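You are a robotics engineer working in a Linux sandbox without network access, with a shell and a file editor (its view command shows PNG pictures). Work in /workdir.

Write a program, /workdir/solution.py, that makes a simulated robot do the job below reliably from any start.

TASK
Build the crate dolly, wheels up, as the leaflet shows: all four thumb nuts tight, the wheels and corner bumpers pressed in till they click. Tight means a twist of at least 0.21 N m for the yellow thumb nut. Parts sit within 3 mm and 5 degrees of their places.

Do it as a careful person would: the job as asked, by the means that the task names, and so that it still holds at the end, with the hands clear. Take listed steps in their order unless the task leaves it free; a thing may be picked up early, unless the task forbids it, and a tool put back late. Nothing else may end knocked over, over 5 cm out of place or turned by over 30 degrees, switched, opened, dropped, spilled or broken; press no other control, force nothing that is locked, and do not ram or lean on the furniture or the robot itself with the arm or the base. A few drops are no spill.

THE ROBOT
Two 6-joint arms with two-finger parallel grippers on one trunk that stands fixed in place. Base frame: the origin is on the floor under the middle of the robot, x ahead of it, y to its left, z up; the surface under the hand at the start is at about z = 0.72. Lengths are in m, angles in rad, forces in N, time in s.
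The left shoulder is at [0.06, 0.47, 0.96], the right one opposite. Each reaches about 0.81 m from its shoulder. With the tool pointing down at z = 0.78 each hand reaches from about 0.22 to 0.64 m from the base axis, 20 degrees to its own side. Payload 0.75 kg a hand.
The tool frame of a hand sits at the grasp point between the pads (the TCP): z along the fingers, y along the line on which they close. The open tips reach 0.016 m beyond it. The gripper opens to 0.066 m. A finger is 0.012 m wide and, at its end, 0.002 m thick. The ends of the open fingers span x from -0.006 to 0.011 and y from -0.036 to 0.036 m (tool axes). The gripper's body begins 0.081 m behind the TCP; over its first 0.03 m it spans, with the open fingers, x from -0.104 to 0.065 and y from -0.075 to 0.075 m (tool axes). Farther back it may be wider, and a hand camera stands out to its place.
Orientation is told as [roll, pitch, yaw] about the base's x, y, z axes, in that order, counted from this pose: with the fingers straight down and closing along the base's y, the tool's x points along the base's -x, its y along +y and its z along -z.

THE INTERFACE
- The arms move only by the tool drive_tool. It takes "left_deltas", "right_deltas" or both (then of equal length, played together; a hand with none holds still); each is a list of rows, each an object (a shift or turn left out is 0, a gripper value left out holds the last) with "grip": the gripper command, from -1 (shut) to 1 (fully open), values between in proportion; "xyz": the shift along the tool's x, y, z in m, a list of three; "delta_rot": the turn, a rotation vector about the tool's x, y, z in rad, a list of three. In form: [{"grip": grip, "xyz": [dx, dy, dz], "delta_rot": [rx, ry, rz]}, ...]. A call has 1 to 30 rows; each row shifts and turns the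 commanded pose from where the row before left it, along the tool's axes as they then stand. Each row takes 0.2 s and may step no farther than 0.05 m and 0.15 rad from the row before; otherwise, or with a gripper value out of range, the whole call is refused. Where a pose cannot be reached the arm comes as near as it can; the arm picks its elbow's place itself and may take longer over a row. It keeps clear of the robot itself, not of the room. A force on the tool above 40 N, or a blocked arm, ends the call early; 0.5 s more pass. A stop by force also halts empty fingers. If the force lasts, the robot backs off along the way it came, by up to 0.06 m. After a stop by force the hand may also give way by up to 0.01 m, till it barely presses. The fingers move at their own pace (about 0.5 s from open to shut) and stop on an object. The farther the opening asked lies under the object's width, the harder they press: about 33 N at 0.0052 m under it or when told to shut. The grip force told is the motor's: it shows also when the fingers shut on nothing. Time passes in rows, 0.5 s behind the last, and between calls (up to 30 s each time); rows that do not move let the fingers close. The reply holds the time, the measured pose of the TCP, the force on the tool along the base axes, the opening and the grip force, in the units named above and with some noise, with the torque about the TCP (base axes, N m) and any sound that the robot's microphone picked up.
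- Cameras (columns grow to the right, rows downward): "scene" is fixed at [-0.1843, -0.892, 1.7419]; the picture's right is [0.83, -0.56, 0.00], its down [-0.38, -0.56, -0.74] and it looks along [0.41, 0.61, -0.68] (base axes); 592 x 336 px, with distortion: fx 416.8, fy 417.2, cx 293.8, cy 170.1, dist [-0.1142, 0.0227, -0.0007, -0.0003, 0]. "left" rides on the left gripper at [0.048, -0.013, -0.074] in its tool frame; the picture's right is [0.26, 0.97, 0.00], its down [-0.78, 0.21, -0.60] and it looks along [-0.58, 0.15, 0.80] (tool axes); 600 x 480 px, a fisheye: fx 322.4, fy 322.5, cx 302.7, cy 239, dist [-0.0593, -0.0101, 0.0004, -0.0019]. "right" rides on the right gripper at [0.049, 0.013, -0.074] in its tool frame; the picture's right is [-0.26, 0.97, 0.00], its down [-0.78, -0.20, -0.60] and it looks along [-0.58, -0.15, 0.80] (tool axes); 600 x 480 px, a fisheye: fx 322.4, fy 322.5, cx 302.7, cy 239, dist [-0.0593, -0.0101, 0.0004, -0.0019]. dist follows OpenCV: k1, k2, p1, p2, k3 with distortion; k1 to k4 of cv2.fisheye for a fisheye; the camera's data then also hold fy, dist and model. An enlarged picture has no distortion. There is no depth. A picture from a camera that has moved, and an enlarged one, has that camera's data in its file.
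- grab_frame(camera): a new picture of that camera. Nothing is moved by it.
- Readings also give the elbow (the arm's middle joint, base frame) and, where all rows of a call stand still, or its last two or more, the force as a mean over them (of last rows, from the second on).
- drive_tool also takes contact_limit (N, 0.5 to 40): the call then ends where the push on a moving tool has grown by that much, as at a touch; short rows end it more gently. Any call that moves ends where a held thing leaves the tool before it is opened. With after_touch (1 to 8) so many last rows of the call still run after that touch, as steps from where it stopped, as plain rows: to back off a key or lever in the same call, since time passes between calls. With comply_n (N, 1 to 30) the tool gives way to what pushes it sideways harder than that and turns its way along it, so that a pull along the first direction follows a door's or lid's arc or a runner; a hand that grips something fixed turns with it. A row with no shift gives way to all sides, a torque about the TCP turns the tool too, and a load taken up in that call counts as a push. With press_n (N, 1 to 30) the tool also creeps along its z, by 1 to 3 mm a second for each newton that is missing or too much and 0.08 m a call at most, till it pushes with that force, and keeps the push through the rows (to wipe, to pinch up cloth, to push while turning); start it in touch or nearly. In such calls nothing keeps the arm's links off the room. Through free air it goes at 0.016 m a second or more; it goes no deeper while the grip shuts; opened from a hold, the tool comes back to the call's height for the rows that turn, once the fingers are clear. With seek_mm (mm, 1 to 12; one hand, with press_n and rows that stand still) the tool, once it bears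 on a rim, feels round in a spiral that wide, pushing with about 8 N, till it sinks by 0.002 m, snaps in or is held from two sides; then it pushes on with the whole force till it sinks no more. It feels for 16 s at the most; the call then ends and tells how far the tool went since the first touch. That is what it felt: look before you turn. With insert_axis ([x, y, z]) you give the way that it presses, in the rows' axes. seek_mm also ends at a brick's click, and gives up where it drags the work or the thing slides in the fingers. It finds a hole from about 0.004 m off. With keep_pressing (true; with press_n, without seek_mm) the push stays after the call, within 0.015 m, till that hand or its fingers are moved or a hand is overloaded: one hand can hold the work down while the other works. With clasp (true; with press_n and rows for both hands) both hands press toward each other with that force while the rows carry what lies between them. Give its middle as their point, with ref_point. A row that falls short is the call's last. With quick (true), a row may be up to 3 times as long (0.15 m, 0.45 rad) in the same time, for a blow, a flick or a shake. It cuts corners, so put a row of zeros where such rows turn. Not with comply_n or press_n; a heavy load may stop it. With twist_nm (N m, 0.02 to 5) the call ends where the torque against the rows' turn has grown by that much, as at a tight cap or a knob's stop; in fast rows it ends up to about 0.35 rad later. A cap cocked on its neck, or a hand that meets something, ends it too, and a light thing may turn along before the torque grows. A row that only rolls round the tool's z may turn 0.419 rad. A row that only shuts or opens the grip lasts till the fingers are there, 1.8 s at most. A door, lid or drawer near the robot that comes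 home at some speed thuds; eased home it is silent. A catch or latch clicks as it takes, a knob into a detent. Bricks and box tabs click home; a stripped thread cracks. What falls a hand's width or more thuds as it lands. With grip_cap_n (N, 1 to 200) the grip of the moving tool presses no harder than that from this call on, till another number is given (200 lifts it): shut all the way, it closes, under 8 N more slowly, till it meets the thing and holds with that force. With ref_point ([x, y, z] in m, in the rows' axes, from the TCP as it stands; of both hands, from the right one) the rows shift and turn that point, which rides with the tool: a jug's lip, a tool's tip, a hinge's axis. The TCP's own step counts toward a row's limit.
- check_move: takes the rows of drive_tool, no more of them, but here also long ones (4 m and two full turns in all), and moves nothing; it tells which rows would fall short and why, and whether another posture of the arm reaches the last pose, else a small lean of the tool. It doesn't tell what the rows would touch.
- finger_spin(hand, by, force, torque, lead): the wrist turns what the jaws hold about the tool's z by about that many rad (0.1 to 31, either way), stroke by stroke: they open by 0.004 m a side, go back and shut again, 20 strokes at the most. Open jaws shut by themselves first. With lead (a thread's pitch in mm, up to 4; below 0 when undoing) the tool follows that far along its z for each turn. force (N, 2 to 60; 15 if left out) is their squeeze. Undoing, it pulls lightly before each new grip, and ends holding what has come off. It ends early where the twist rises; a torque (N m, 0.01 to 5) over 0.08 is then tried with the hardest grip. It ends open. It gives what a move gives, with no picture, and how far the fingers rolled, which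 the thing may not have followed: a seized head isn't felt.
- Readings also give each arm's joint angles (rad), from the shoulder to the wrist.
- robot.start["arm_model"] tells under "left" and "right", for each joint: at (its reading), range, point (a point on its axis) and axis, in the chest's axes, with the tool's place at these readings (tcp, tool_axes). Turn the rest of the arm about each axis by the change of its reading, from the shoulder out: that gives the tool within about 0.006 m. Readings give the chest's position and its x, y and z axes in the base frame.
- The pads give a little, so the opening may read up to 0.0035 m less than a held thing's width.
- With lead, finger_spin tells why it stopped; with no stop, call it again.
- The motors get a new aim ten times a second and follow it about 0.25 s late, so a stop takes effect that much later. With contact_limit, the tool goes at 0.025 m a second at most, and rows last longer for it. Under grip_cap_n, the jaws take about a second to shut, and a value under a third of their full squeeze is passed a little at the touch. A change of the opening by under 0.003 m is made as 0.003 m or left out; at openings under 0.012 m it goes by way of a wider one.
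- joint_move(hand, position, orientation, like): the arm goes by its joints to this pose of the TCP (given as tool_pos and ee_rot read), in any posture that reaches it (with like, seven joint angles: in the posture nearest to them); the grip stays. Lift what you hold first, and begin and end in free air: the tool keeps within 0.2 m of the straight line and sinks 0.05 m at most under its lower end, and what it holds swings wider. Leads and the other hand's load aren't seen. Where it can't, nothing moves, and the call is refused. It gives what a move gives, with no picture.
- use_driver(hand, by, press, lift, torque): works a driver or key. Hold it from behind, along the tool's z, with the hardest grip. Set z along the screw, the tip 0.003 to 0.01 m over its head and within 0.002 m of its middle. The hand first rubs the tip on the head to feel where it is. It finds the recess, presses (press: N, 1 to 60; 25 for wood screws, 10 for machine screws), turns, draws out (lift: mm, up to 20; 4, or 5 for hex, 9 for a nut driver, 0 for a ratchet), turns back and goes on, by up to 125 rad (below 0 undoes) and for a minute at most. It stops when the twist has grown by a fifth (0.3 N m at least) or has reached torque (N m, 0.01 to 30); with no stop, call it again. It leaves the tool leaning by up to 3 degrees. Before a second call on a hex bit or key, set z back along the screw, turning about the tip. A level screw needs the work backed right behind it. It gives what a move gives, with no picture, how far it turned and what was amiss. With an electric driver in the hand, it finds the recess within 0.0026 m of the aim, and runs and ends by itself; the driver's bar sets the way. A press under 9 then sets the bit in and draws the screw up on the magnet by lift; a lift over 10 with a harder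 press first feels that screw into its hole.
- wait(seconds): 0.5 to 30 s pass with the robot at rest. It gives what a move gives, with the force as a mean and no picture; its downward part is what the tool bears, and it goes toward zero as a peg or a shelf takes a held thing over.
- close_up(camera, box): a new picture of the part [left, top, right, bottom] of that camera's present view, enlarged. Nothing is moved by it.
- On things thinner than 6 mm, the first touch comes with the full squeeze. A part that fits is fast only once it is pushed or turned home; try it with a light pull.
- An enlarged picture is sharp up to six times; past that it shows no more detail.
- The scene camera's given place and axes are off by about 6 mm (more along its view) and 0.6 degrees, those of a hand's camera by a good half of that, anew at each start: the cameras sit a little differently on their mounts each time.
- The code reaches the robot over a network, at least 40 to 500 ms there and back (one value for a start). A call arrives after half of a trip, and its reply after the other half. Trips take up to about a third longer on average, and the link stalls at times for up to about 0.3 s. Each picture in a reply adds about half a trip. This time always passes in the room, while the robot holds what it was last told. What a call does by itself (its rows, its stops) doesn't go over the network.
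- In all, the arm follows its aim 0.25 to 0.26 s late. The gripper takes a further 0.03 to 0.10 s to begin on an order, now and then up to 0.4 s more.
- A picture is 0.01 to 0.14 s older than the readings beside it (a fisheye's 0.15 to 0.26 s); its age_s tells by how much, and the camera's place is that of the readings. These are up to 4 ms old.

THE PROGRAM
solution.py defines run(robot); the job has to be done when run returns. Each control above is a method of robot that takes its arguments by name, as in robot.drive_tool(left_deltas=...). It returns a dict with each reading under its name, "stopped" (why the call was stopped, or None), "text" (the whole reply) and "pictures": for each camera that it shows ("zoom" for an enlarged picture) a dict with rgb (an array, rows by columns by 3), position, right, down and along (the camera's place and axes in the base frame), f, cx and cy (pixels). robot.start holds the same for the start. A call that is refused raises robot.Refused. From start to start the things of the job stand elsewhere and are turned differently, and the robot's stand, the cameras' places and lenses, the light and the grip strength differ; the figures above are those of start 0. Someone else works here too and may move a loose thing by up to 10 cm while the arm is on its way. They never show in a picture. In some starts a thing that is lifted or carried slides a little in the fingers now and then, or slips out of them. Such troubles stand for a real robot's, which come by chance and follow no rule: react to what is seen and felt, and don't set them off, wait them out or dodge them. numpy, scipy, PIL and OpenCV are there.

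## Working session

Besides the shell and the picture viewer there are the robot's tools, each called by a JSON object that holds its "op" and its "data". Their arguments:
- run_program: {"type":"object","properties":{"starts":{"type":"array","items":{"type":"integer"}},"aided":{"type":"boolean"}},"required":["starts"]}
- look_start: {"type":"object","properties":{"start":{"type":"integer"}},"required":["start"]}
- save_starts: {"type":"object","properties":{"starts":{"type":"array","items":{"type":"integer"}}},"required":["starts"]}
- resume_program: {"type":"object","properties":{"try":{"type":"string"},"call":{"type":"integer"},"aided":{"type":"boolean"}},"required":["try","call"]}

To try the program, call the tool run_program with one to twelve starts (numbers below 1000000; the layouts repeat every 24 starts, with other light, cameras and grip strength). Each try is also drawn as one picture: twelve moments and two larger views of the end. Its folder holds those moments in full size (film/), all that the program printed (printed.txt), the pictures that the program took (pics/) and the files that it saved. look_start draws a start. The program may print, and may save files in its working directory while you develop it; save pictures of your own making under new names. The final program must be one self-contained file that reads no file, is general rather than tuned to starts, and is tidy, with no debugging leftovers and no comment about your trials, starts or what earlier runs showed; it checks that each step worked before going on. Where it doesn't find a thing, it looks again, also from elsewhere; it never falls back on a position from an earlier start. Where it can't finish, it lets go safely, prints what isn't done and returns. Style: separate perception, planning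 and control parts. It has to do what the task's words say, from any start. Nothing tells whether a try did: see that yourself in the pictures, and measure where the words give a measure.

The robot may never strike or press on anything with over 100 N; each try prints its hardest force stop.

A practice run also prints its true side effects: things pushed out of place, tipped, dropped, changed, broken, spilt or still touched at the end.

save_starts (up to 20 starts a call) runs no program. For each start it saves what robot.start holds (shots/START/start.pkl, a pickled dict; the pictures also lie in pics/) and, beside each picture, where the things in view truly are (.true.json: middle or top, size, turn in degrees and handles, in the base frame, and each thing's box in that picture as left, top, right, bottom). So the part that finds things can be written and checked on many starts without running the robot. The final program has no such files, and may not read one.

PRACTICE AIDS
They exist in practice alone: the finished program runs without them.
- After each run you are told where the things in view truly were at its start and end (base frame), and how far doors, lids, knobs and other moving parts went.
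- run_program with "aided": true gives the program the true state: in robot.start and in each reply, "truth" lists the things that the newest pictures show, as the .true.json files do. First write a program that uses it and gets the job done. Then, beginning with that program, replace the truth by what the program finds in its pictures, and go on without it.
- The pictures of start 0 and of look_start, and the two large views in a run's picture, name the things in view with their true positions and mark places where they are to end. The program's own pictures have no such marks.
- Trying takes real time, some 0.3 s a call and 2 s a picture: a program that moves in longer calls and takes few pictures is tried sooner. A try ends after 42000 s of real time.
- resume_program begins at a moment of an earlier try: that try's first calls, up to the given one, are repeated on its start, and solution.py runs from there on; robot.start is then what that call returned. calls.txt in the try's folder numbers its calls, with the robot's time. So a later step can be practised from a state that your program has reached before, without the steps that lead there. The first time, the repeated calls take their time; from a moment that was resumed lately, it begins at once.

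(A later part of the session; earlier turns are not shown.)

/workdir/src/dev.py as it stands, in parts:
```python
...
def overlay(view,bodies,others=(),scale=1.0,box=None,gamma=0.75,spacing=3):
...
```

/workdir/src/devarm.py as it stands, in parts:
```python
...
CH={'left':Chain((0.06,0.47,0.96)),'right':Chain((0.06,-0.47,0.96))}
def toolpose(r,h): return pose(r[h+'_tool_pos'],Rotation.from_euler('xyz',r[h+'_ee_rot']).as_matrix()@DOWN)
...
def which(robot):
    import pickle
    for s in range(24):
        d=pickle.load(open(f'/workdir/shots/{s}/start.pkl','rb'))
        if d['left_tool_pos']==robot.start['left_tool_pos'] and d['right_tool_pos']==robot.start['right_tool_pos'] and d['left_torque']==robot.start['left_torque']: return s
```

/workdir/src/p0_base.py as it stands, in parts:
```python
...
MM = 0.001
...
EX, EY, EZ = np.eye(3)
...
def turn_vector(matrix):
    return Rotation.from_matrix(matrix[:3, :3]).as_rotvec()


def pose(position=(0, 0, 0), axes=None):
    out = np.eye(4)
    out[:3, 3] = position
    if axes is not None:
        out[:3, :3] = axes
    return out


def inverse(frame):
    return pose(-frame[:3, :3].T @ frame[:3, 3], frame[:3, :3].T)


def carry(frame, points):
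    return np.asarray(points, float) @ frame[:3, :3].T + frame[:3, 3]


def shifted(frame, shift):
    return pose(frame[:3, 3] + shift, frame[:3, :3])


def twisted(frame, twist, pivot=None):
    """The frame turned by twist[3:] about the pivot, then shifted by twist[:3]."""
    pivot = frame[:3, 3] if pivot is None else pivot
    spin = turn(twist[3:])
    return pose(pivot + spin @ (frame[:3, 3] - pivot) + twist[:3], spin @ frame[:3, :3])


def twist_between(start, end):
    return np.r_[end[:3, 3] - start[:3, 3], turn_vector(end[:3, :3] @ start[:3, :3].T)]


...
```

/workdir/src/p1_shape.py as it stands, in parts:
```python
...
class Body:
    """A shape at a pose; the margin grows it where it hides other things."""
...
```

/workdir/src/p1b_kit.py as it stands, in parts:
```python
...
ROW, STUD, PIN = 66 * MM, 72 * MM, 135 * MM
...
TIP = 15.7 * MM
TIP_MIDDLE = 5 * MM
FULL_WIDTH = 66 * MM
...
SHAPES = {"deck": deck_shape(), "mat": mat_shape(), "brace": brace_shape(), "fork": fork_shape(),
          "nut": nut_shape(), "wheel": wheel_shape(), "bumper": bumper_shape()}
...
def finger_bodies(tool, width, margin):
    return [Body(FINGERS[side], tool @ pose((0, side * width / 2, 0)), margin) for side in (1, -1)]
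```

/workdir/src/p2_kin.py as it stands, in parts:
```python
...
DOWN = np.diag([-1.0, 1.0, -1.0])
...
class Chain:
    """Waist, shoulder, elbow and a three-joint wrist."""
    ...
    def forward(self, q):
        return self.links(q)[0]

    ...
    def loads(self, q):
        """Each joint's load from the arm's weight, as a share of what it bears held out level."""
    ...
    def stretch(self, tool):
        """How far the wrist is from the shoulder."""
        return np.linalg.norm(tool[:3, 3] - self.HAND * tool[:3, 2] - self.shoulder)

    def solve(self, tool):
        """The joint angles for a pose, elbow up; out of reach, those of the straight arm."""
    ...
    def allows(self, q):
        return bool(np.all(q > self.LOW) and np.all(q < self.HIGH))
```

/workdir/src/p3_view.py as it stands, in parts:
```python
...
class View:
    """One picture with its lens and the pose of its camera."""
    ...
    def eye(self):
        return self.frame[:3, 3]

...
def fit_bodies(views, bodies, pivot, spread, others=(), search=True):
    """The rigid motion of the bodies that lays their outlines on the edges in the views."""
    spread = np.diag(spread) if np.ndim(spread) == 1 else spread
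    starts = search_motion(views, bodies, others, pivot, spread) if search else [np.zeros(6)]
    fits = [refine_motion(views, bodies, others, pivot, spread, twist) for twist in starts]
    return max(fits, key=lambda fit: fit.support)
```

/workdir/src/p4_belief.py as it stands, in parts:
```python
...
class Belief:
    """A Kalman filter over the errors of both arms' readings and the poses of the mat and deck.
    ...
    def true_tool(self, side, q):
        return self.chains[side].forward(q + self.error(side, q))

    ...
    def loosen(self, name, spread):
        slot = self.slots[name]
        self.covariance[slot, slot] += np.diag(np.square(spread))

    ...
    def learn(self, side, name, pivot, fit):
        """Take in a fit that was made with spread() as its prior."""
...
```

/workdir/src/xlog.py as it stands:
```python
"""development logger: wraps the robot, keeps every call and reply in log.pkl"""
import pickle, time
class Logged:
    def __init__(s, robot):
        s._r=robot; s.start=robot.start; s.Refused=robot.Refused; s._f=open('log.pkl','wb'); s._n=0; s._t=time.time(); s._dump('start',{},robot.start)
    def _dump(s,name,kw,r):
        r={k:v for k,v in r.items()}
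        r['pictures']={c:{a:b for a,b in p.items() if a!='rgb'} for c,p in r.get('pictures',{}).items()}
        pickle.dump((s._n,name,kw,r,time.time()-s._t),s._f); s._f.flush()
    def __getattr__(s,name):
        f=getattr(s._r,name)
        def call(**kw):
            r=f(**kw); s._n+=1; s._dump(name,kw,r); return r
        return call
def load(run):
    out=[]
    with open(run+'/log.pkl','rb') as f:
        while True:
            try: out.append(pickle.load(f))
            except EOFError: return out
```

View /workdir/tmp/a.png

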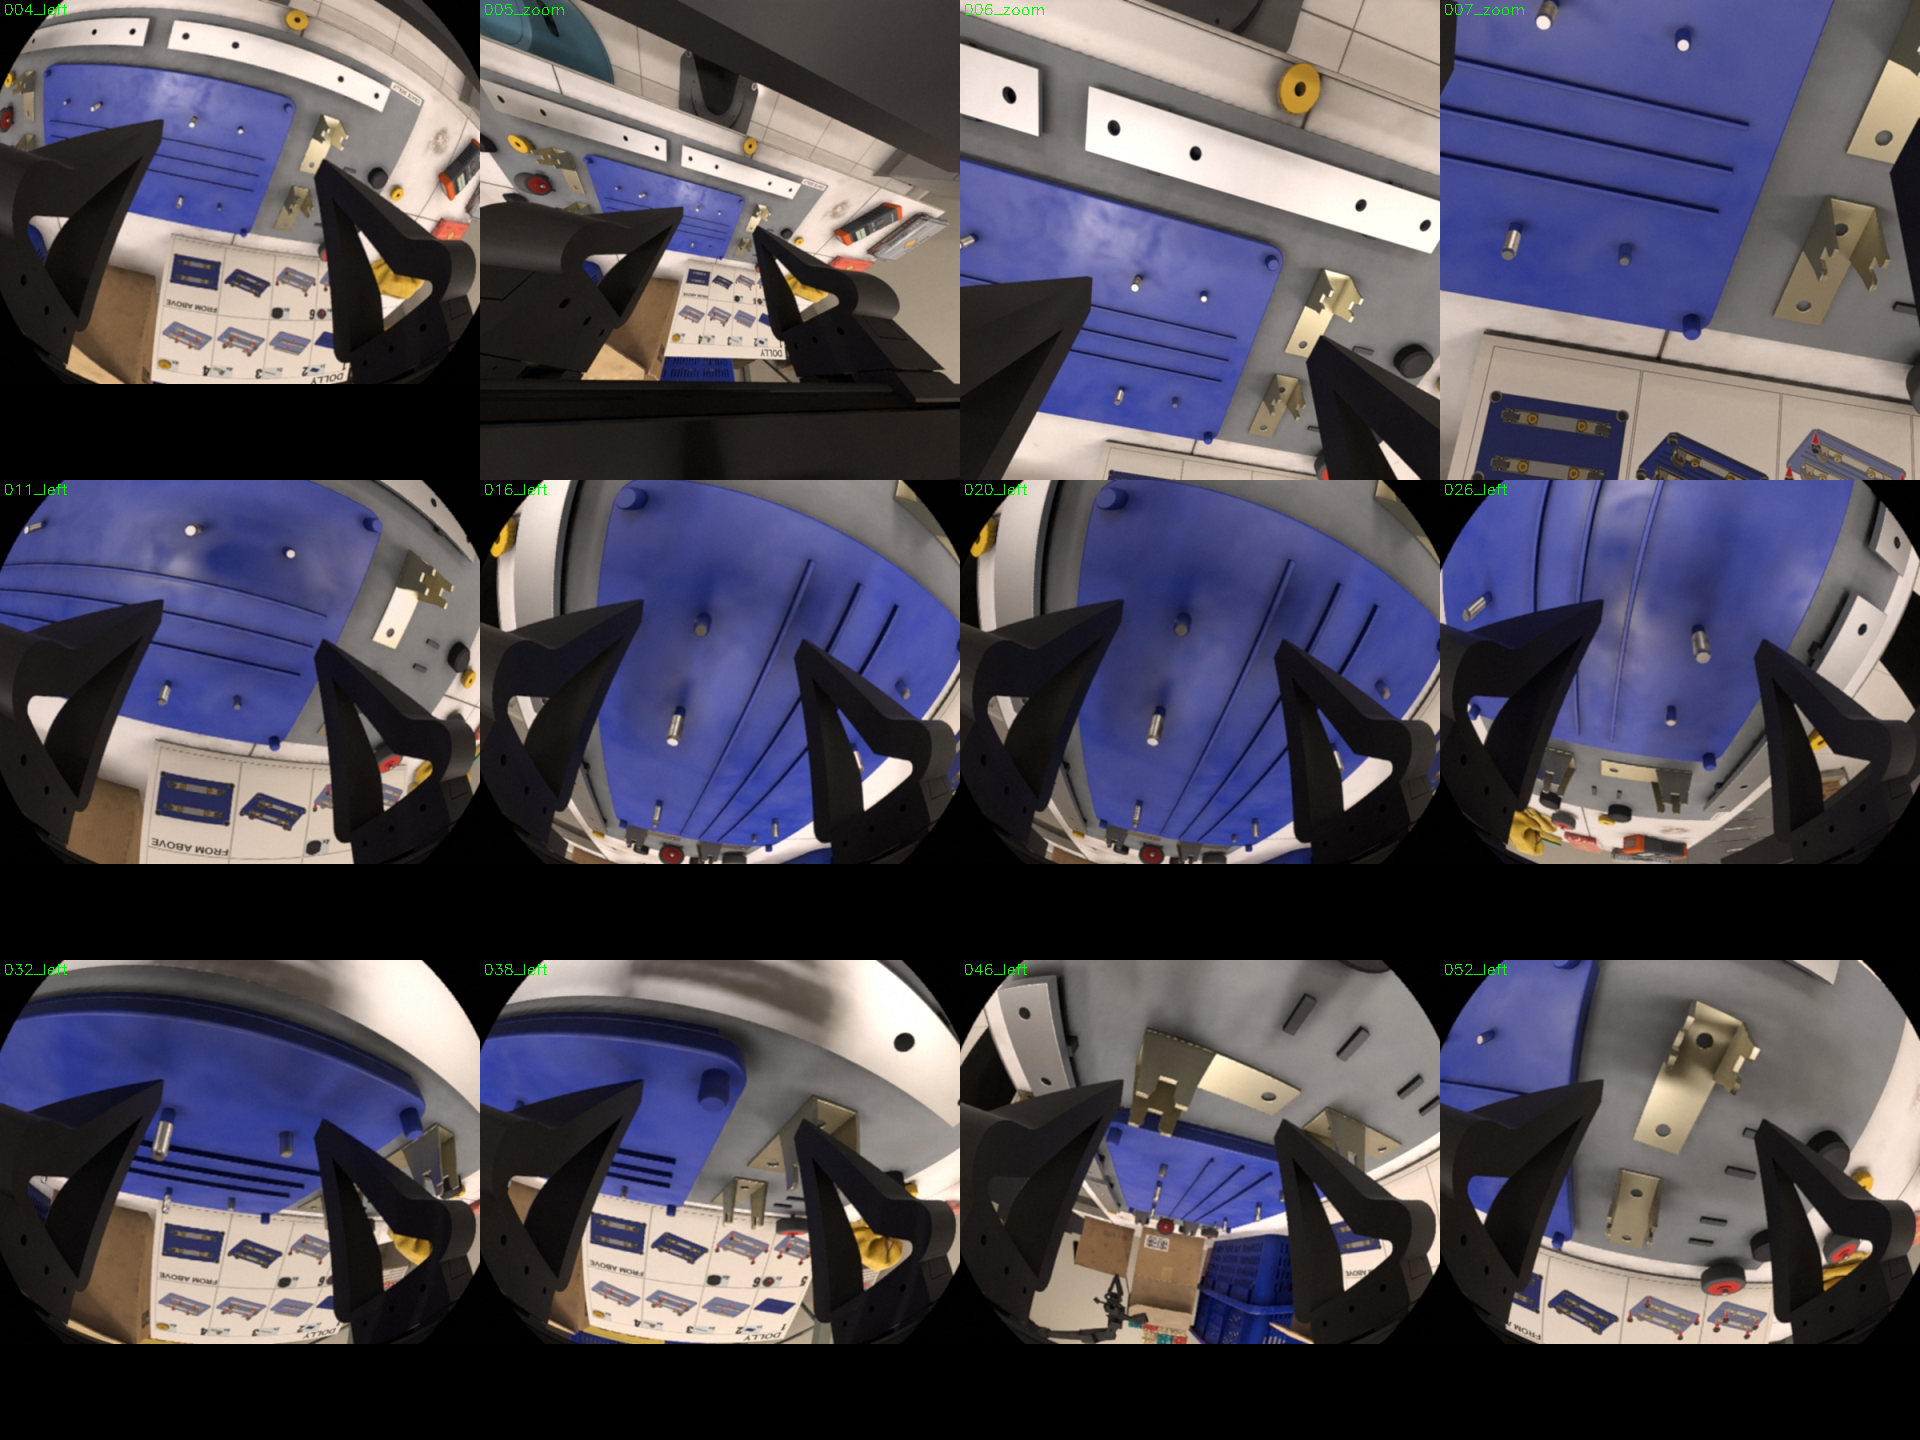

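```bash
cd /workdir && cat > tmp/l1.py <<'EOF'
import sys,pickle; sys.path.insert(0,'/workdir/src')
from devarm import *
np.set_printoptions(precision=1,suppress=True,linewidth=200)
R=[]
for st in (0,5,10,22):
    L=pickle.load(open(f'/workdir/runs/009_start{st}/raw.pkl','rb'))
    for h in CH:
        prev=None
        for cmd,r in L:
            if h not in cmd or h+'_tool_pos' not in r: continue
            q=CH[h].solve(toolpose(r,h)); qc=CH[h].solve(cmd[h])
            if prev is not None and np.abs(qc-q).max()<0.1: R.append((st,h=='left',*(q-prev),*(qc-q),*CH[h].loads(q)))
            prev=q
R=np.array(R); d=R[:,2:8]; e=R[:,8:14]; ld=R[:,14:20]
for j in range(6):
    for nm,lo,hi in (('big',0.05,9),('mid',0.012,0.05),('small',0.003,0.012)):
        s=''
        for sg in (1,-1):
            m=(d[:,j]*sg>lo)&(d[:,j]*sg<=hi)
            if m.sum()<6: continue
            A=np.c_[np.ones(m.sum()),ld[m,j]] if 1<=j<=4 else np.ones((m.sum(),1))
            c=np.linalg.lstsq(A,e[m,j],rcond=None)[0]
            s+=f' | {sg:+d} n{m.sum():3d} mean {e[m,j].mean()*1000:6.1f} c {c*1000} sd {(e[m,j]-A@c).std()*1000:.1f} load {ld[m,j].mean():.2f}+-{ld[m,j].std():.2f}'
        print(j,nm,s)
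print(L[3][1].keys())
r=pickle.load(open('/workdir/shots/0/start.pkl','rb')); print(r.keys()); print(r['arm_model']['left']); print(r['pictures']['left'].keys()); print(r['text'][:600])
print(np.array(r['left_joint angles']), (CH['left'].solve(toolpose(r,'left'))*1000))
EOF
OPENBLAS_NUM_THREADS=1 python3 tmp/l1.py; python3 -c "
import json;d=json.load(open('/workdir/shots/0/pics/000_scene.true.json'));print({k:v for k,v in d.items() if k!='things'});[print(t) for t in d['things'][:3]]"
```

```text
0 big  | +1 n 53 mean    1.8 c [1.8] sd 2.4 load 0.00+-0.00 | -1 n 54 mean   -1.2 c [-1.2] sd 1.9 load 0.00+-0.00
0 mid  | +1 n 47 mean    1.0 c [1.] sd 2.1 load 0.00+-0.00 | -1 n 76 mean   -1.6 c [-1.6] sd 2.7 load 0.00+-0.00
0 small  | +1 n118 mean    2.3 c [2.3] sd 1.7 load 0.00+-0.00 | -1 n 62 mean   -1.3 c [-1.3] sd 2.3 load 0.00+-0.00
1 big  | +1 n 66 mean   -4.7 c [  9.1 -20.3] sd 4.0 load 0.68+-0.09 | -1 n 40 mean  -27.2 c [ -9.3 -33.6] sd 3.6 load 0.53+-0.14
1 mid  | +1 n 24 mean   -7.1 c [  0.6 -11.1] sd 4.5 load 0.70+-0.09 | -1 n 28 mean  -22.9 c [-15.  -13.5] sd 11.9 load 0.58+-0.14
1 small  | +1 n 67 mean   -8.1 c [ -1.2 -12. ] sd 3.7 load 0.58+-0.19 | -1 n 38 mean  -32.6 c [ -3.7 -45.1] sd 3.4 load 0.64+-0.17
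2 big  | +1 n 56 mean   -0.7 c [ 17.1 -24.1] sd 4.6 load 0.74+-0.06 | -1 n 72 mean  -19.4 c [ 32.8 -67.4] sd 6.0 load 0.77+-0.02
2 mid  | +1 n 63 mean   -4.7 c [  5.  -12.6] sd 6.5 load 0.77+-0.05 | -1 n 26 mean  -11.6 c [-15.2   4.8] sd 5.5 load 0.77+-0.04
2 small  | +1 n103 mean   -0.2 c [-0.1 -0.2] sd 5.2 load 0.71+-0.07 | -1 n 89 mean  -10.9 c [-28.4  23.3] sd 5.7 load 0.75+-0.05
3 big  | +1 n 32 mean    3.2 c [  1.7 -13.8] sd 2.2 load -0.11+-0.11 | -1 n 40 mean   -3.5 c [ -2.5 -10.6] sd 2.5 load 0.09+-0.13
3 mid  | +1 n 58 mean    1.5 c [1.6 4.7] sd 2.8 load -0.01+-0.13 | -1 n 42 mean   -2.8 c [-2.9 10.4] sd 2.2 load 0.01+-0.11
3 small  | +1 n 90 mean    0.9 c [0.9 5.7] sd 2.9 load 0.01+-0.11 | -1 n113 mean   -2.0 c [-1.9 -3. ] sd 3.4 load 0.01+-0.09
4 big  | +1 n 64 mean    5.4 c [ 5.4 -0.2] sd 3.6 load -0.04+-0.10 | -1 n 73 mean   -0.8 c [-0.4 -5.6] sd 4.9 load 0.06+-0.14
4 mid  | +1 n 55 mean    4.0 c [  4.5 -13.4] sd 4.4 load 0.04+-0.05 | -1 n102 mean   -1.1 c [-1.9 15.6] sd 4.3 load 0.05+-0.05
4 small  | +1 n 76 mean    2.1 c [  4.2 -56.2] sd 4.0 load 0.04+-0.04 | -1 n145 mean   -1.0 c [ -0.2 -14.5] sd 4.0 load 0.06+-0.05
5 big  | +1 n 68 mean    4.4 c [4.4] sd 4.0 load 0.00+-0.00 | -1 n 68 mean   -4.0 c [-4.] sd 3.6 load 0.00+-0.00
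5 mid  | +1 n 71 mean    2.3 c [2.3] sd 5.7 load 0.00+-0.00 | -1 n 67 mean   -0.8 c [-0.8] sd 4.7 load 0.00+-0.00
5 small  | +1 n113 mean    1.3 c [1.3] sd 5.3 load 0.00+-0.00 | -1 n112 mean    0.1 c [0.1] sd 5.1 load 0.00+-0.00
dict_keys(['stopped', 'time', 'left_tool_pos', 'left_ee_rot', 'left_contact_force', 'left_torque', 'left_width', 'left_finger_force', 'left_joint angles', 'left_elbow', 'right_tool_pos', 'right_ee_rot', 'right_contact_force', 'right_torque', 'right_width', 'right_finger_force', 'right_joint angles', 'right_elbow', "left joints allow a turn about the tool's z of", "right joints allow a turn about the tool's z of", 'chest position', 'chest axes'])
dict_keys(['stopped', 'text', 'time', 'left_tool_pos', 'left_ee_rot', 'left_contact_force', 'left_torque', 'left_width', 'left_finger_force', 'left_joint angles', 'left_elbow', 'right_tool_pos', 'right_ee_rot', 'right_contact_force', 'right_torque', 'right_width', 'right_finger_force', 'right_joint angles', 'right_elbow', 'chest position', 'chest axes', 'pictures', 'arm_model'])
{'at': [0.9444, 0.46077, 0.0, 1.14302, 0.0014, 1.55352, 0.94038], 'range': [[-3.05433, 3.05433], [-1.81514, 1.22173], [0.0, 0.0], [0.03491, 3.10669], [-3.05433, 3.05433], [-1.8326, 2.19911], [-3.05433, 3.05433]], 'point': [[0.06, 0.47, -0.048], [0.06, 0.47, 0.0], [0.06, 0.47, 0.0], [0.1695, 0.3187, 0.2422], [0.2867, 0.1568, 0.2357], [0.3453, 0.0758, 0.2324], [0.3442, 0.0771, 0.1276]], 'axis': [[0.0, 0.0, -1.0], [0.8101, 0.5863, 0.0], [0.0, 0.0, 0.0], [0.8101, 0.5863, 0.0], [-0.586, 0.8097, 0.0329], [0.8101, 0.5863, -0.0014], [0.0102, -0.0118, 0.9999]], 'slides': [False, False, False, False, False, False, False], 'tcp': [0.3433, 0.0782, 0.0327], 'tool_axes': [[-1.0, 0.0031, 0.0095], [0.0032, 0.9999, 0.0118], [-0.0094, 0.0118, -0.9999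]]}
dict_keys(['position', 'right', 'down', 'along', 'f', 'cx', 'cy', 'fy', 'dist', 'model', 'age_s', 'rgb'])
time: 0.0
left_tool_pos: [0.3433, 0.0782, 0.9929]
left_ee_rot: [0.012, 0.009, -0.003]
left_contact_force: [-0.4, -0.7, 0.7]
left_torque: [0.01, -0.01, -0.03]
left_width: 0.0659
left_finger_force: 0.0
left_joint angles: [0.944, 0.461, 0.0, 1.143, 0.002, 1.553, 0.941]
left_elbow: [0.1689, 0.319, 1.2022]
right_tool_pos: [0.3915, -0.33, 0.9671]
right_ee_rot: [-0.003, 0.012, 0.002]
right_contact_force: [-0.4, -0.2, 0.3]
right_torque: [-0.01, 0.02, -0.02]
right_width: 0.0659
right_finger_force: 0.0
right_joint angles: [0.398, 0.056, 0.0, 1.817, 0.002, 1.281, 0.394]
right_elbow: [0.1301, -0.44, 1.256
[0.9 0.5 0.  1.1 0.  1.6 0.9] [-944.7  458.9 1144.5   -0.2 1553.2 -941.6]
{'time_s': 0.0}
{'name': 'dolly brace', 'centre': [0.307, 0.142, 0.74], 'size': [0.31, 0.04, 0.008], 'yaw': -90.0, 'tilt': 0, 'foot_top_z': [0.736, 0.744], 'box': [223, 139, 264, 191]}
{'name': 'dolly brace', 'centre': [0.307, -0.202, 0.74], 'size': [0.31, 0.04, 0.008], 'yaw': -90.0, 'tilt': 0, 'foot_top_z': [0.736, 0.744], 'box': [292, 206, 337, 262]}
{'name': 'wheel fork', 'centre': [0.415, 0.228, 0.747], 'size': [0.033, 0.097, 0.042], 'yaw': -90.0, 'tilt': 0, 'foot_top_z': [0.726, 0.768], 'box': [248, 135, 273, 151]}
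```

```bash
cd /workdir && cat > tmp/l2.py <<'EOF'
import sys,pickle; sys.path.insert(0,'/workdir/src')
from xlog import load
L=load('runs/006_start0')
seen=set()
for n,name,kw,r,t in L:
    if name in seen or name=='start': continue
    seen.add(name); print(n,name,list(r.keys())[:8]); print('   ',r['text'][:900].replace('\n',' | ')); print('   ',r['pictures'])
EOF
python3 tmp/l2.py; cat runs/008_start0/printed.txt | tail -20; cat runs/008_start0/calls.txt | head -12
```

```text
1 joint_move ['stopped', 'text', 'time', 'left_tool_pos', 'left_ee_rot', 'left_contact_force', 'left_torque', 'left_width']
    time: 1.2 | left_tool_pos: [0.3433, 0.0782, 0.9929] | left_ee_rot: [0.012, 0.01, -0.003] | left_contact_force: [-1.8, 1.0, -1.1] | left_torque: [-0.06, -0.15, 0.0] | left_width: 0.0659 | left_finger_force: 0.1 | left_joint angles: [0.944, 0.461, 0.0, 1.143, 0.002, 1.553, 0.941] | left_elbow: [0.1689, 0.319, 1.2022] | right_tool_pos: [0.3499, -0.4494, 0.9447] | right_ee_rot: [-0.002, 0.019, 0.003] | right_contact_force: [7.9, 0.8, 0.0] | right_torque: [0.0, 0.16, -0.02] | right_width: 0.0659 | right_finger_force: 0.0 | right_joint angles: [0.072, -0.131, 0.0, 2.115, 0.0, 1.176, 0.066] | right_elbow: [0.0799, -0.4691, 1.265] | chest position: [-0.0001, 0.0, 0.9598] | chest axes: [[1.0, 0.0, 0.0], [0.0, 1.0, 0.0], [0.0, 0.0, 1.0]]
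    {}
2 wait ['stopped', 'text', 'time', 'left_tool_pos', 'left_ee_rot', 'left_contact_force', 'left_mean force', 'left_torque']
    time: 2.4 | left_tool_pos: [0.3433, 0.0782, 0.9929] | left_ee_rot: [0.012, 0.01, -0.003] | left_contact_force: [-0.4, 2.6, -1.1] | left_mean force: [-0.95, 1.2, -0.84] | left_torque: [-0.05, -0.11, 0.01] | left_width: 0.0659 | left_finger_force: 0.1 | left_joint angles: [0.944, 0.461, 0.0, 1.143, 0.002, 1.553, 0.941] | left_elbow: [0.1689, 0.319, 1.2022] | right_tool_pos: [0.3491, -0.4496, 0.9445] | right_ee_rot: [-0.002, 0.019, 0.003] | right_contact_force: [8.1, 1.5, 0.2] | right_mean force: [8.16, 0.9, 0.82] | right_torque: [0.0, 0.2, -0.02] | right_width: 0.0659 | right_finger_force: 0.1 | right_joint angles: [0.072, -0.133, 0.0, 2.119, 0.0, 1.175, 0.066] | right_elbow: [0.079, -0.469, 1.2651] | chest position: [-0.0001, 0.0, 0.9598] | chest axes: [[1.0, 0.0, 0.0], [0.0, 1.0, 0.0], [0.0, 0.0, 1.0]]
    {}
3 grab_frame ['stopped', 'text', 'taken', 'truth', 'pictures']
    taken
    {'left': {'position': array([0.2949, 0.0645, 1.0669]), 'right': array([-0.2531,  0.9674,  0.0141]), 'down': array([0.7821, 0.196 , 0.5916]), 'along': array([ 0.5695,  0.1608, -0.8061]), 'f': 322.4, 'cx': 302.7, 'cy': 239.0, 'fy': 322.5, 'dist': array([-0.0593, -0.0101,  0.0004, -0.0019]), 'model': 'fisheye', 'age_s': 0.161}}
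4 close_up ['stopped', 'text', '0.43 times; it has an f, cx and cy of its own', 'truth', 'pictures']
    0.43 times; it has an f, cx and cy of its own
    {'zoom': {'position': array([0.2949, 0.0645, 1.0669]), 'right': array([-0.2531,  0.9674,  0.0142]), 'down': array([0.7821, 0.196 , 0.5916]), 'along': array([ 0.5694,  0.1609, -0.8061]), 'f': 139.9, 'cx': 299.8, 'cy': 299.8, 'age_s': 0.167}}
56 drive_tool ['stopped', 'text', 'time', 'left_tool_pos', 'left_ee_rot', 'left_contact_force', 'left_mean force', 'left_torque']
    time: 43.4 | left_tool_pos: [0.3488, 0.25, 0.941] | left_ee_rot: [0.014, 0.019, -0.003] | left_contact_force: [3.4, -2.5, -2.2] | left_mean force: [5.77, -4.68, -1.6] | left_torque: [-0.11, -0.23, -0.02] | left_width: 0.043 | left_finger_force: 0.1 | left_joint angles: [0.649, 0.101, 0.0, 1.852, 0.002, 1.213, 0.644] | left_elbow: [0.1311, 0.416, 1.2521] | right_tool_pos: [0.3476, -0.4499, 0.9449] | right_ee_rot: [-0.002, 0.016, 0.004] | right_contact_force: [1.5, 0.8, -1.0] | right_mean force: [2.01, 0.32, -0.49] | right_torque: [0.0, 0.04, -0.03] | right_width: 0.0659 | right_finger_force: 0.1 | right_joint angles: [0.07, -0.141, 0.0, 2.126, 0.0, 1.173, 0.065] | right_elbow: [0.077, -0.469, 1.2649] | left joints allow a turn about the tool's z of: [3.665, -2.269] | chest position: [-0.0001, 0.0, 0.9598] | chest axes: [[1.0, 0.0, 0.0], [0.0, 1.0, 0.0], [0.0, 0.0, 1.0]]
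    {}
[0.4113, 0.0421, 0.7703] [-1.2, 1.0, 3.9] 0.0659 None
[0.4097, 0.0422, 0.7681] [-3.8, 5.4, 3.1] 0.0067 None
[0.4059, 0.0459, 0.7682] [13.1, -14.6, 1.8] 0.0066 None
[0.3979, 0.0525, 0.7678] [12.6, -12.9, 2.2] 0.0064 None
[0.3895, 0.0586, 0.768] [12.2, -12.9, 1.6] 0.0063 None
1 1.3 s joint_move
2 2.7 s joint_move
3 2.8 s grab_frame
4 5.1 s drive_tool
5 6.4 s drive_tool
6 6.5 s grab_frame
7 8.2 s drive_tool
8 9.9 s drive_tool
9 11.6 s drive_tool
10 11.7 s grab_frame
11 11.9 s grab_frame
```

```bash
cd /workdir && cat > src/p5_hand.py <<'EOF'
from p0_base import *
from p2_kin import *
from p1b_kit import *
from p4_belief import *
# ======================================================================
# Control: the arms
# ======================================================================

SIDES = ("left", "right")


class Trouble(Exception):
    """A step did not go as it should."""


def read_pose(reply, side):
    axes = Rotation.from_euler("xyz", reply[side + "_ee_rot"]).as_matrix() @ DOWN
    return pose(reply[side + "_tool_pos"], axes)


def blend(start, end, share):
    return twisted(start, share * twist_between(start, end))


def line(start, end, step, turn_step=0.1):
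    """Poses from behind the start up to the end."""
    twist = twist_between(start, end)
    count = math.ceil(max(np.linalg.norm(twist[:3]) / step, np.linalg.norm(twist[3:]) / turn_step, 1e-6))
    return [twisted(start, twist * (k + 1) / count) for k in range(count)]


class Hand:
    """One arm. Poses are true ones; the commands lead them by the joints' sag and friction."""

    SAG = np.array([[0, -2.5, 0, 0, 1.5, 0], [0, -28, -9, 0, 0, 0]]) * 1e-3
    BAND = np.array([[2, 1.5, 5.5, 2, 2, 1.5], [0, 16.5, 0, 0, 0, 0]]) * 1e-3
    REVERSAL = 1.2e-3

    def __init__(self, rig, side):
        self.rig, self.side = rig, side
        self.chain = rig.belief.chains[side]
        self.command = read_pose(rig.robot.start, side)
        self.way = np.zeros(6)
        self.trim = np.zeros((2, 6))
        self.mount = self.given_mount = None
        self.load = None
        self.read(rig.robot.start)
        self.goal = self.q

    def read(self, reply):
        self.note(read_pose(reply, self.side))
        self.width = reply[self.side + "_width"]
        self.squeeze = reply[self.side + "_finger_force"]
        self.force = np.array(reply[self.side + "_contact_force"])
        self.torque = np.array(reply[self.side + "_torque"])

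    def note(self, reading):
        self.q = self.chain.solve(reading)
        self.rig.belief.follow(self.side, self.q)

    @property
    def tool(self):
        return self.rig.belief.true_tool(self.side, self.q)

    def reading_for(self, tool):
        return self.rig.belief.reading_for(self.side, tool)

    def lead(self, q):
        loads = self.chain.loads(q)
        sag, band = self.SAG[0] + self.SAG[1] * loads, self.BAND[0] + self.BAND[1] * np.abs(loads)
        share = (self.way + 1) / 2
        return sag + band * self.way + (1 - share) * self.trim[0] + share * self.trim[1]

    def aim(self, q):
        """The command that brings the joints from their last goal to these readings."""
        self.way = np.clip(self.way + (q - self.goal) / self.REVERSAL, -1, 1)
        self.goal = q
        return self.chain.forward(q + self.lead(q))

    def aims(self, tools):
        return [self.aim(self.reading_for(tool)) for tool in tools]

    def learn_lag(self):
        """After a move through free air: lead further where a joint fell short, and start from here."""
        short = np.clip(self.goal - self.q, -0.02, 0.02)
        share = (self.way + 1) / 2
        self.trim += short * (0.15 + 0.35 * np.array([1 - share, share]))
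        self.trim = np.clip(self.trim, -0.05, 0.05)
        self.goal = self.q

    def follow(self, tools, still=1, free=True, **options):
        reply = self.rig.drive({self: self.aims(tools)}, still, **options)
        if free:
            self.learn_lag()
        return reply

    def move(self, tool, step=0.02, turn_step=0.1, **options):
        start = self.rig.belief.true_tool(self.side, self.goal)
        return self.follow(line(start, tool, step, turn_step), **options)

    def miss(self, tool, point=(0, 0, 0)):
        """The twist from where the tool is to this pose, taken at a point that rides with the tool."""
        return twist_between(self.tool @ pose(point), tool @ pose(point))

    def settle(self, tool, within=0.7 * MM, turn_within=0.012, tries=5, point=(0, 0, 0), weights=(1, 1, 1)):
        """Correct the pose in free air till it is near enough."""
        for _ in range(tries):
            miss = self.miss(tool, point)
            if np.linalg.norm(miss[:3] * weights) < within and np.linalg.norm(miss[3:]) < turn_within:
                return True
            self.follow([tool])
        return False

    def jump(self, q):
        """Go by the joints to these readings; this also tells the robot its command anew."""
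        command = self.aim(q)
        angles = Rotation.from_matrix(command[:3, :3] @ DOWN).as_euler("xyz")
        reply = self.rig.robot.joint_move(hand=self.side, position=command[:3, 3].tolist(),
                                          orientation=angles.tolist())
        self.command = command
        self.rig.read(reply)
        self.goal = self.q

    def grip(self, width, **options):
        row = {"grip": float(np.clip(2 * width / FULL_WIDTH - 1, -1, 1))}
        return self.rig.read(self.rig.robot.drive_tool(**{self.side + "_deltas": [row]}, **options))


class Rig:
    """The robot with both arms."""

    ROWS = 30

    def __init__(self, robot):
        self.robot = robot
        chest = np.array(robot.start["chest position"])
        self.belief = Belief({side: Chain(chest + robot.start["arm_model"][side]["point"][1]) for side in SIDES})
        self.hands = {side: Hand(self, side) for side in SIDES}

    def read(self, reply):
        for hand in self.hands.values():
            hand.read(reply)
        return reply

    def drive(self, commands, still=1, **options):
        """Take the hands through lists of commanded poses of equal length."""
        rows = {hand: [] for hand in commands}
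        for targets in zip(*commands.values()):
            count = max(len(line(hand.command, target, 0.045, 0.14)) for hand, target in zip(commands, targets))
            for hand, target in zip(commands, targets):
                start = hand.command
                for k in range(count):
                    after = blend(start, target, (k + 1) / count)
                    step = inverse(hand.command) @ after
                    rows[hand].append({"xyz": step[:3, 3].tolist(), "delta_rot": turn_vector(step).tolist()})
                    hand.command = after
        rows = {hand.side + "_deltas": steps + [{}] * still for hand, steps in rows.items()}
        for first in range(0, len(next(iter(rows.values()))), self.ROWS):
            part = {name: steps[first:first + self.ROWS] for name, steps in rows.items()}
            reply = self.read(self.robot.drive_tool(**part, **options))
            if reply["stopped"]:
                break
        return reply
EOF
cat > src/p6_sight.py <<'EOF'
from p0_base import *
from p1b_kit import *
from p3_view import *
from p5_hand import *
# ======================================================================
# Perception: looking with the hands
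# ======================================================================

class Sight:
    def __init__(self, rig):
        self.rig, self.belief = rig, rig.belief
        self.fitted = []
        for side, hand in rig.hands.items():
            view = View(rig.robot.start["pictures"][side])
            hand.given_mount = hand.mount = inverse(read_pose(rig.robot.start, side)) @ view.frame

    def take(self, hand, picture):
        view = View(picture)
        if view.model:
            hand.note(view.frame @ inverse(hand.given_mount))
        view.in_tool = hand.mount @ inverse(hand.given_mount) @ inverse(hand.chain.forward(hand.q)) @ view.frame
        self.place(hand, view)
        return view

    def place(self, hand, view):
        tool = hand.tool
        view.frame = tool @ view.in_tool
        view.blockers = finger_bodies(tool, hand.width, 2.5 * MM)

    def look(self, hand):
        return self.take(hand, self.rig.robot.grab_frame(camera=hand.side)["pictures"][hand.side])

    def calibrate(self, hand, views):
        """Find how the camera sits on its mount from where it shows the fingers."""
        for view in views:
            view.frame, view.blockers = hand.given_mount, []
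        fit = fit_bodies(views, finger_bodies(np.eye(4), hand.width, -0.3 * MM), hand.given_mount[:3, 3],
                         np.r_[[3 * MM] * 3, [0.004] * 3])
        hand.mount = inverse(fit.motion) @ hand.given_mount
        return fit

    def anchor(self, hand, view, name, others=()):
        """Fit the mat or the deck, and learn from it where it and the hand are."""
        pivot = hand.tool[:3, 3]
        spread = np.linalg.cholesky(self.belief.spread(hand.side, name, pivot))
        fit = fit_bodies([view], [Body(SHAPES[name], self.belief.frames[name])], pivot, spread, others)
        if fit.count > 30 and fit.support > 0.3:
            self.belief.learn(hand.side, name, pivot, fit)
            self.place(hand, view)
        return fit
EOF
cat > src/devx.py <<'EOF'
"""helpers for experiments"""
import sys,time,pickle,json,glob,os
from p6_sight import *
from devarm import tool,which
from xlog import Logged
from dev import overlay
cv2.setNumThreads(1)
np.set_printoptions(precision=1,suppress=True,linewidth=220)
OFF={0:(0,0),2:(0,0),9:(0,0),11:(0,0),17:(0,0),1:(0,-.05),4:(0,.05),20:(0,.05),13:(0,-.1),3:(.05,.05),7:(.05,.05),12:(.05,.05),15:(.05,.05),16:(.05,.05),21:(.05,0),23:(.05,0),8:(.05,-.05),22:(.05,-.05),6:(.05,-.1),5:(.1,.05),14:(.1,.05),18:(.1,.1),19:(.1,-.05),10:(.1,-.1)}
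class X:
    def __init__(s,robot,state=None):
        s.raw=robot; s.robot=Logged(robot); s.f=open('x.txt','a'); s.n=0
        if state:
            d=pickle.load(open(state,'rb')); s.__dict__.update(d); s.rig.robot=s.robot; s.robot._n=d['calls']; s.rig.read(robot.start) if 'left_tool_pos' in robot.start else None
            return
        s.st=which(robot); s.rig=Rig(s.robot); s.sight=Sight(s.rig); s.B=s.rig.belief; o=OFF[s.st]; s.off=np.array([*o,0]); s.on=[]; s.v={}
        s.B.place('deck',pose((.481+o[0],-.03+o[1],.742)),[.005,.005,.0003,.001,.001,.01])
        s.B.place('mat',pose((.4415+o[0],-.03+o[1],.726)),[.005,.005,.0003,.0005,.0005,.01])
        s.L=s.rig.hands['left']; s.R=s.rig.hands['right']
    def save(s,name):
        r=s.rig.robot; s.rig.robot=None
        d={k:v for k,v in s.__dict__.items() if k not in('raw','robot','f')}; d['calls']=s.robot._n
        pickle.dump(d,open(name+'.pkl','wb')); s.rig.robot=r; s.p('SAVED',name,'call',s.robot._n)
    def p(s,*a): print(s.robot._n,*a,file=s.f,flush=True)
    def show(s,view,bodies,tag='',others=()):
        s.n+=1; cv2.imwrite(f'o{s.n:03d}_{tag}.jpg',overlay(view,bodies,others,scale=1.5))
    def installed(s,margin=2*MM): return [Body(SHAPES[k],s.B.frames['deck']@F,margin) for k,F in s.on]
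    def held(s,h,margin=2*MM): return [Body(SHAPES[h.load[0]],h.tool@h.load[1],margin)] if h.load else []
    def look(s,h,mat=True,deck=True,others=()):
        v=s.sight.look(h); t='look'
        for name in ['deck']*deck+['mat']*mat:
            o=s.installed()+s.held(h)+list(others)+([Body(SHAPES['deck'],s.B.frames['deck'],3*MM)] if name=='mat' else [])
            pv=h.tool[:3,3]; f=s.sight.anchor(h,v,name,o); t+=f" | {name} {f.support:.2f} n{f.count} {np.r_[carry(f.motion,pv)-pv,turn_vector(f.motion)]*1000}"
        s.p(t); return v
    def prepare(s,h):
        sg=1 if h.side=='left' else -1
        vs=[View(s.raw.start['pictures'][h.side])]
        s.travel(h,tool(s.off*(.5,1,0)+(.38,sg*.2-.03,.92),0)); vs.append(s.sight.look(h))
        f=s.sight.calibrate(h,vs); s.p('cal',h.side,round(f.support,2),f.motion[:3,3]*1000)
        s.look(h)
        for yaw in (-60,60):
            s.travel(h,tool(s.off*(.5,1,0)+(.40,sg*.17-.03,.86),yaw-sg*20)); s.look(h)
    def travel(s,h,T,z=None):
        "up, across by joints, down"
        A=h.tool; pts=[]
        if z:
            if A[2,3]<z-0.005: pts+=[h.reading_for(t) for t in line(A,shifted(A,EZ*(z-A[2,3])),.02)]
        q0=pts[-1] if pts else h.q
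        top=shifted(T,EZ*max(0,z-T[2,3])) if z else T
        q1=h.reading_for(top); n=math.ceil(max(np.abs(q1-q0).max()/.1,np.linalg.norm(top[:3,3]-A[:3,3])/.03,1))
        pts+=[q0+(q1-q0)*(k+1)/n for k in range(n)]
        if z and T[2,3]<z: pts+=[h.reading_for(t) for t in line(top,T,.02)]
        assert all(h.chain.allows(q) for q in pts),('limits',q1)
        r=s.rig.drive({h:[h.aim(q) for q in pts]},2); h.learn_lag(); s.p('travel miss',h.miss(T)*1000,'stretch %.3f'%h.chain.stretch(T),r['stopped'] or '')
    def locate(s,h,v,kind,F,spread=(4*MM,4*MM,1*MM,.01,.01,.05),others=()):
        f=fit_bodies([v],[Body(SHAPES[kind],F)],F[:3,3],np.array(spread),others)
        G=f.motion@F; s.p('locate',kind,'%.2f n%d'%(f.support,f.count),twist_between(F,G)*1000,'at',G[:3,3]*1000); s.show(v,[Body(SHAPES[kind],G)],kind,others); return G
    def inhand(s,h,v,spread=(1.5*MM,1.5*MM,1.5*MM,.02,.02,.02)):
        k,G=h.load; F=h.tool@G
        f=fit_bodies([v],[Body(SHAPES[k],F)],h.tool[:3,3],np.array(spread))
        h.load=(k,inverse(h.tool)@f.motion@F); s.p('inhand',k,'%.2f n%d'%(f.support,f.count),twist_between(F,f.motion@F)*1000)
    def settle(s,h,T,tag='',**k):
        t='settle '+tag
        for i in range(k.pop('tries',5)):
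            m=h.miss(T); t+=' %s'%(m[:3]*1000)
            if h.settle(T,tries=1,**k): break
        s.p(t,'final',h.miss(T)*1000)
    def state(s,h,tag='',ref=None):
        P=h.tool@h.load[1] if h.load else h.tool
        s.p(tag,'rel' if ref is not None else 'at',twist_between(ref,P)*1000 if ref is not None else P[:3,3]*1000,'F',h.force,'Mz %.2f'%h.torque[2],'w %.1f sq %.0f'%(h.width*1000,h.squeeze),'cmd-read',(h.command[:3,3]-h.chain.forward(h.q)[:3,3])*1000)
    def extra(s,r):
        t=[l for l in r['text'].split('\n') if not l.startswith(('left','right','chest','time','truth'))]
        if t or r['stopped']: s.p('   TEXT',r['stopped'],' | '.join(t)[:500])
EOF
cat > solution.py <<'EOF'
import sys; sys.path.insert(0,'/workdir/src')
from devx import *
def run(robot):
    x=X(robot); h=x.R if x.st in (0,9) else x.L; o=x.L if h is x.R else x.R; sg=1 if h is x.L else -1
    x.travel(o,tool((.3,-sg*.45,.95),0))
    x.prepare(h)
    x.save('prep')
    # brace
    F=pose(x.off+(.307,-.03+sg*.172,.736))
    yaw=-90*sg
    G=tool((0,0,0),yaw); G[:3,3]=np.array([0,sg*.025,TIP+1*MM])-G[:3,0]*TIP_MIDDLE
    x.travel(h,shifted(F@G,EZ*.05),z=.84); v=x.look(h); F=x.locate(h,v,'brace',F)
    h.grip(.056)
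    h.move(shifted(F@G,EZ*.012),step=.01); x.settle(h,shifted(F@G,EZ*.012)); v=x.look(h); F=x.locate(h,v,'brace',F,(MM,MM,MM,.005,.005,.01))
    h.move(F@G,step=.004); x.settle(h,F@G)
    h.grip(0); x.state(h,'gripped'); h.load=('brace',inverse(h.tool)@F)
    v=x.look(h); x.inhand(h,v)
    h.move(shifted(h.tool,EZ*.06),step=.008); x.state(h,'lifted')
    v=x.look(h); x.inhand(h,v); x.show(v,x.held(h,-.3*MM),'held')
    S=pose((-ROW,0,0))
    def goal(z): return x.B.frames['deck']@S@pose((0,0,z))@inverse(h.load[1])
    x.travel(h,goal(.04),z=.81); v=x.look(h); x.inhand(h,v)
    h.move(goal(.029),step=.005); x.settle(h,goal(.029)); v=x.look(h); x.inhand(h,v,(.5*MM,)*3+(.01,)*3); x.show(v,x.held(h,-.3*MM)+[Body(SHAPES['deck'],x.B.frames['deck'])],'over')
    x.settle(h,goal(.028),within=.5*MM,turn_within=.005,weights=(1,1,.3),tries=8)
    x.save('over')
    for z in (.026,.024,.022,.019,.016,.013,.010,.007,.004,.001,-.002):
        r=h.move(goal(z),step=.002,free=False); x.state(h,'down %.0f'%(z*1000),x.B.frames['deck']@S); x.extra(r)
        if (inverse(x.B.frames['deck'])@h.tool@h.load[1])[2,3]>z+.007: break
    x.B.loosen('deck',[MM,MM,0,0,0,.005]); v=x.look(h); x.inhand(h,v); x.show(v,x.held(h,-.3*MM)+[Body(SHAPES['deck'],x.B.frames['deck'])],'down'); x.state(h,'end',x.B.frames['deck']@S)
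    x.save('down')
EOF
```

```text
(no output)
```

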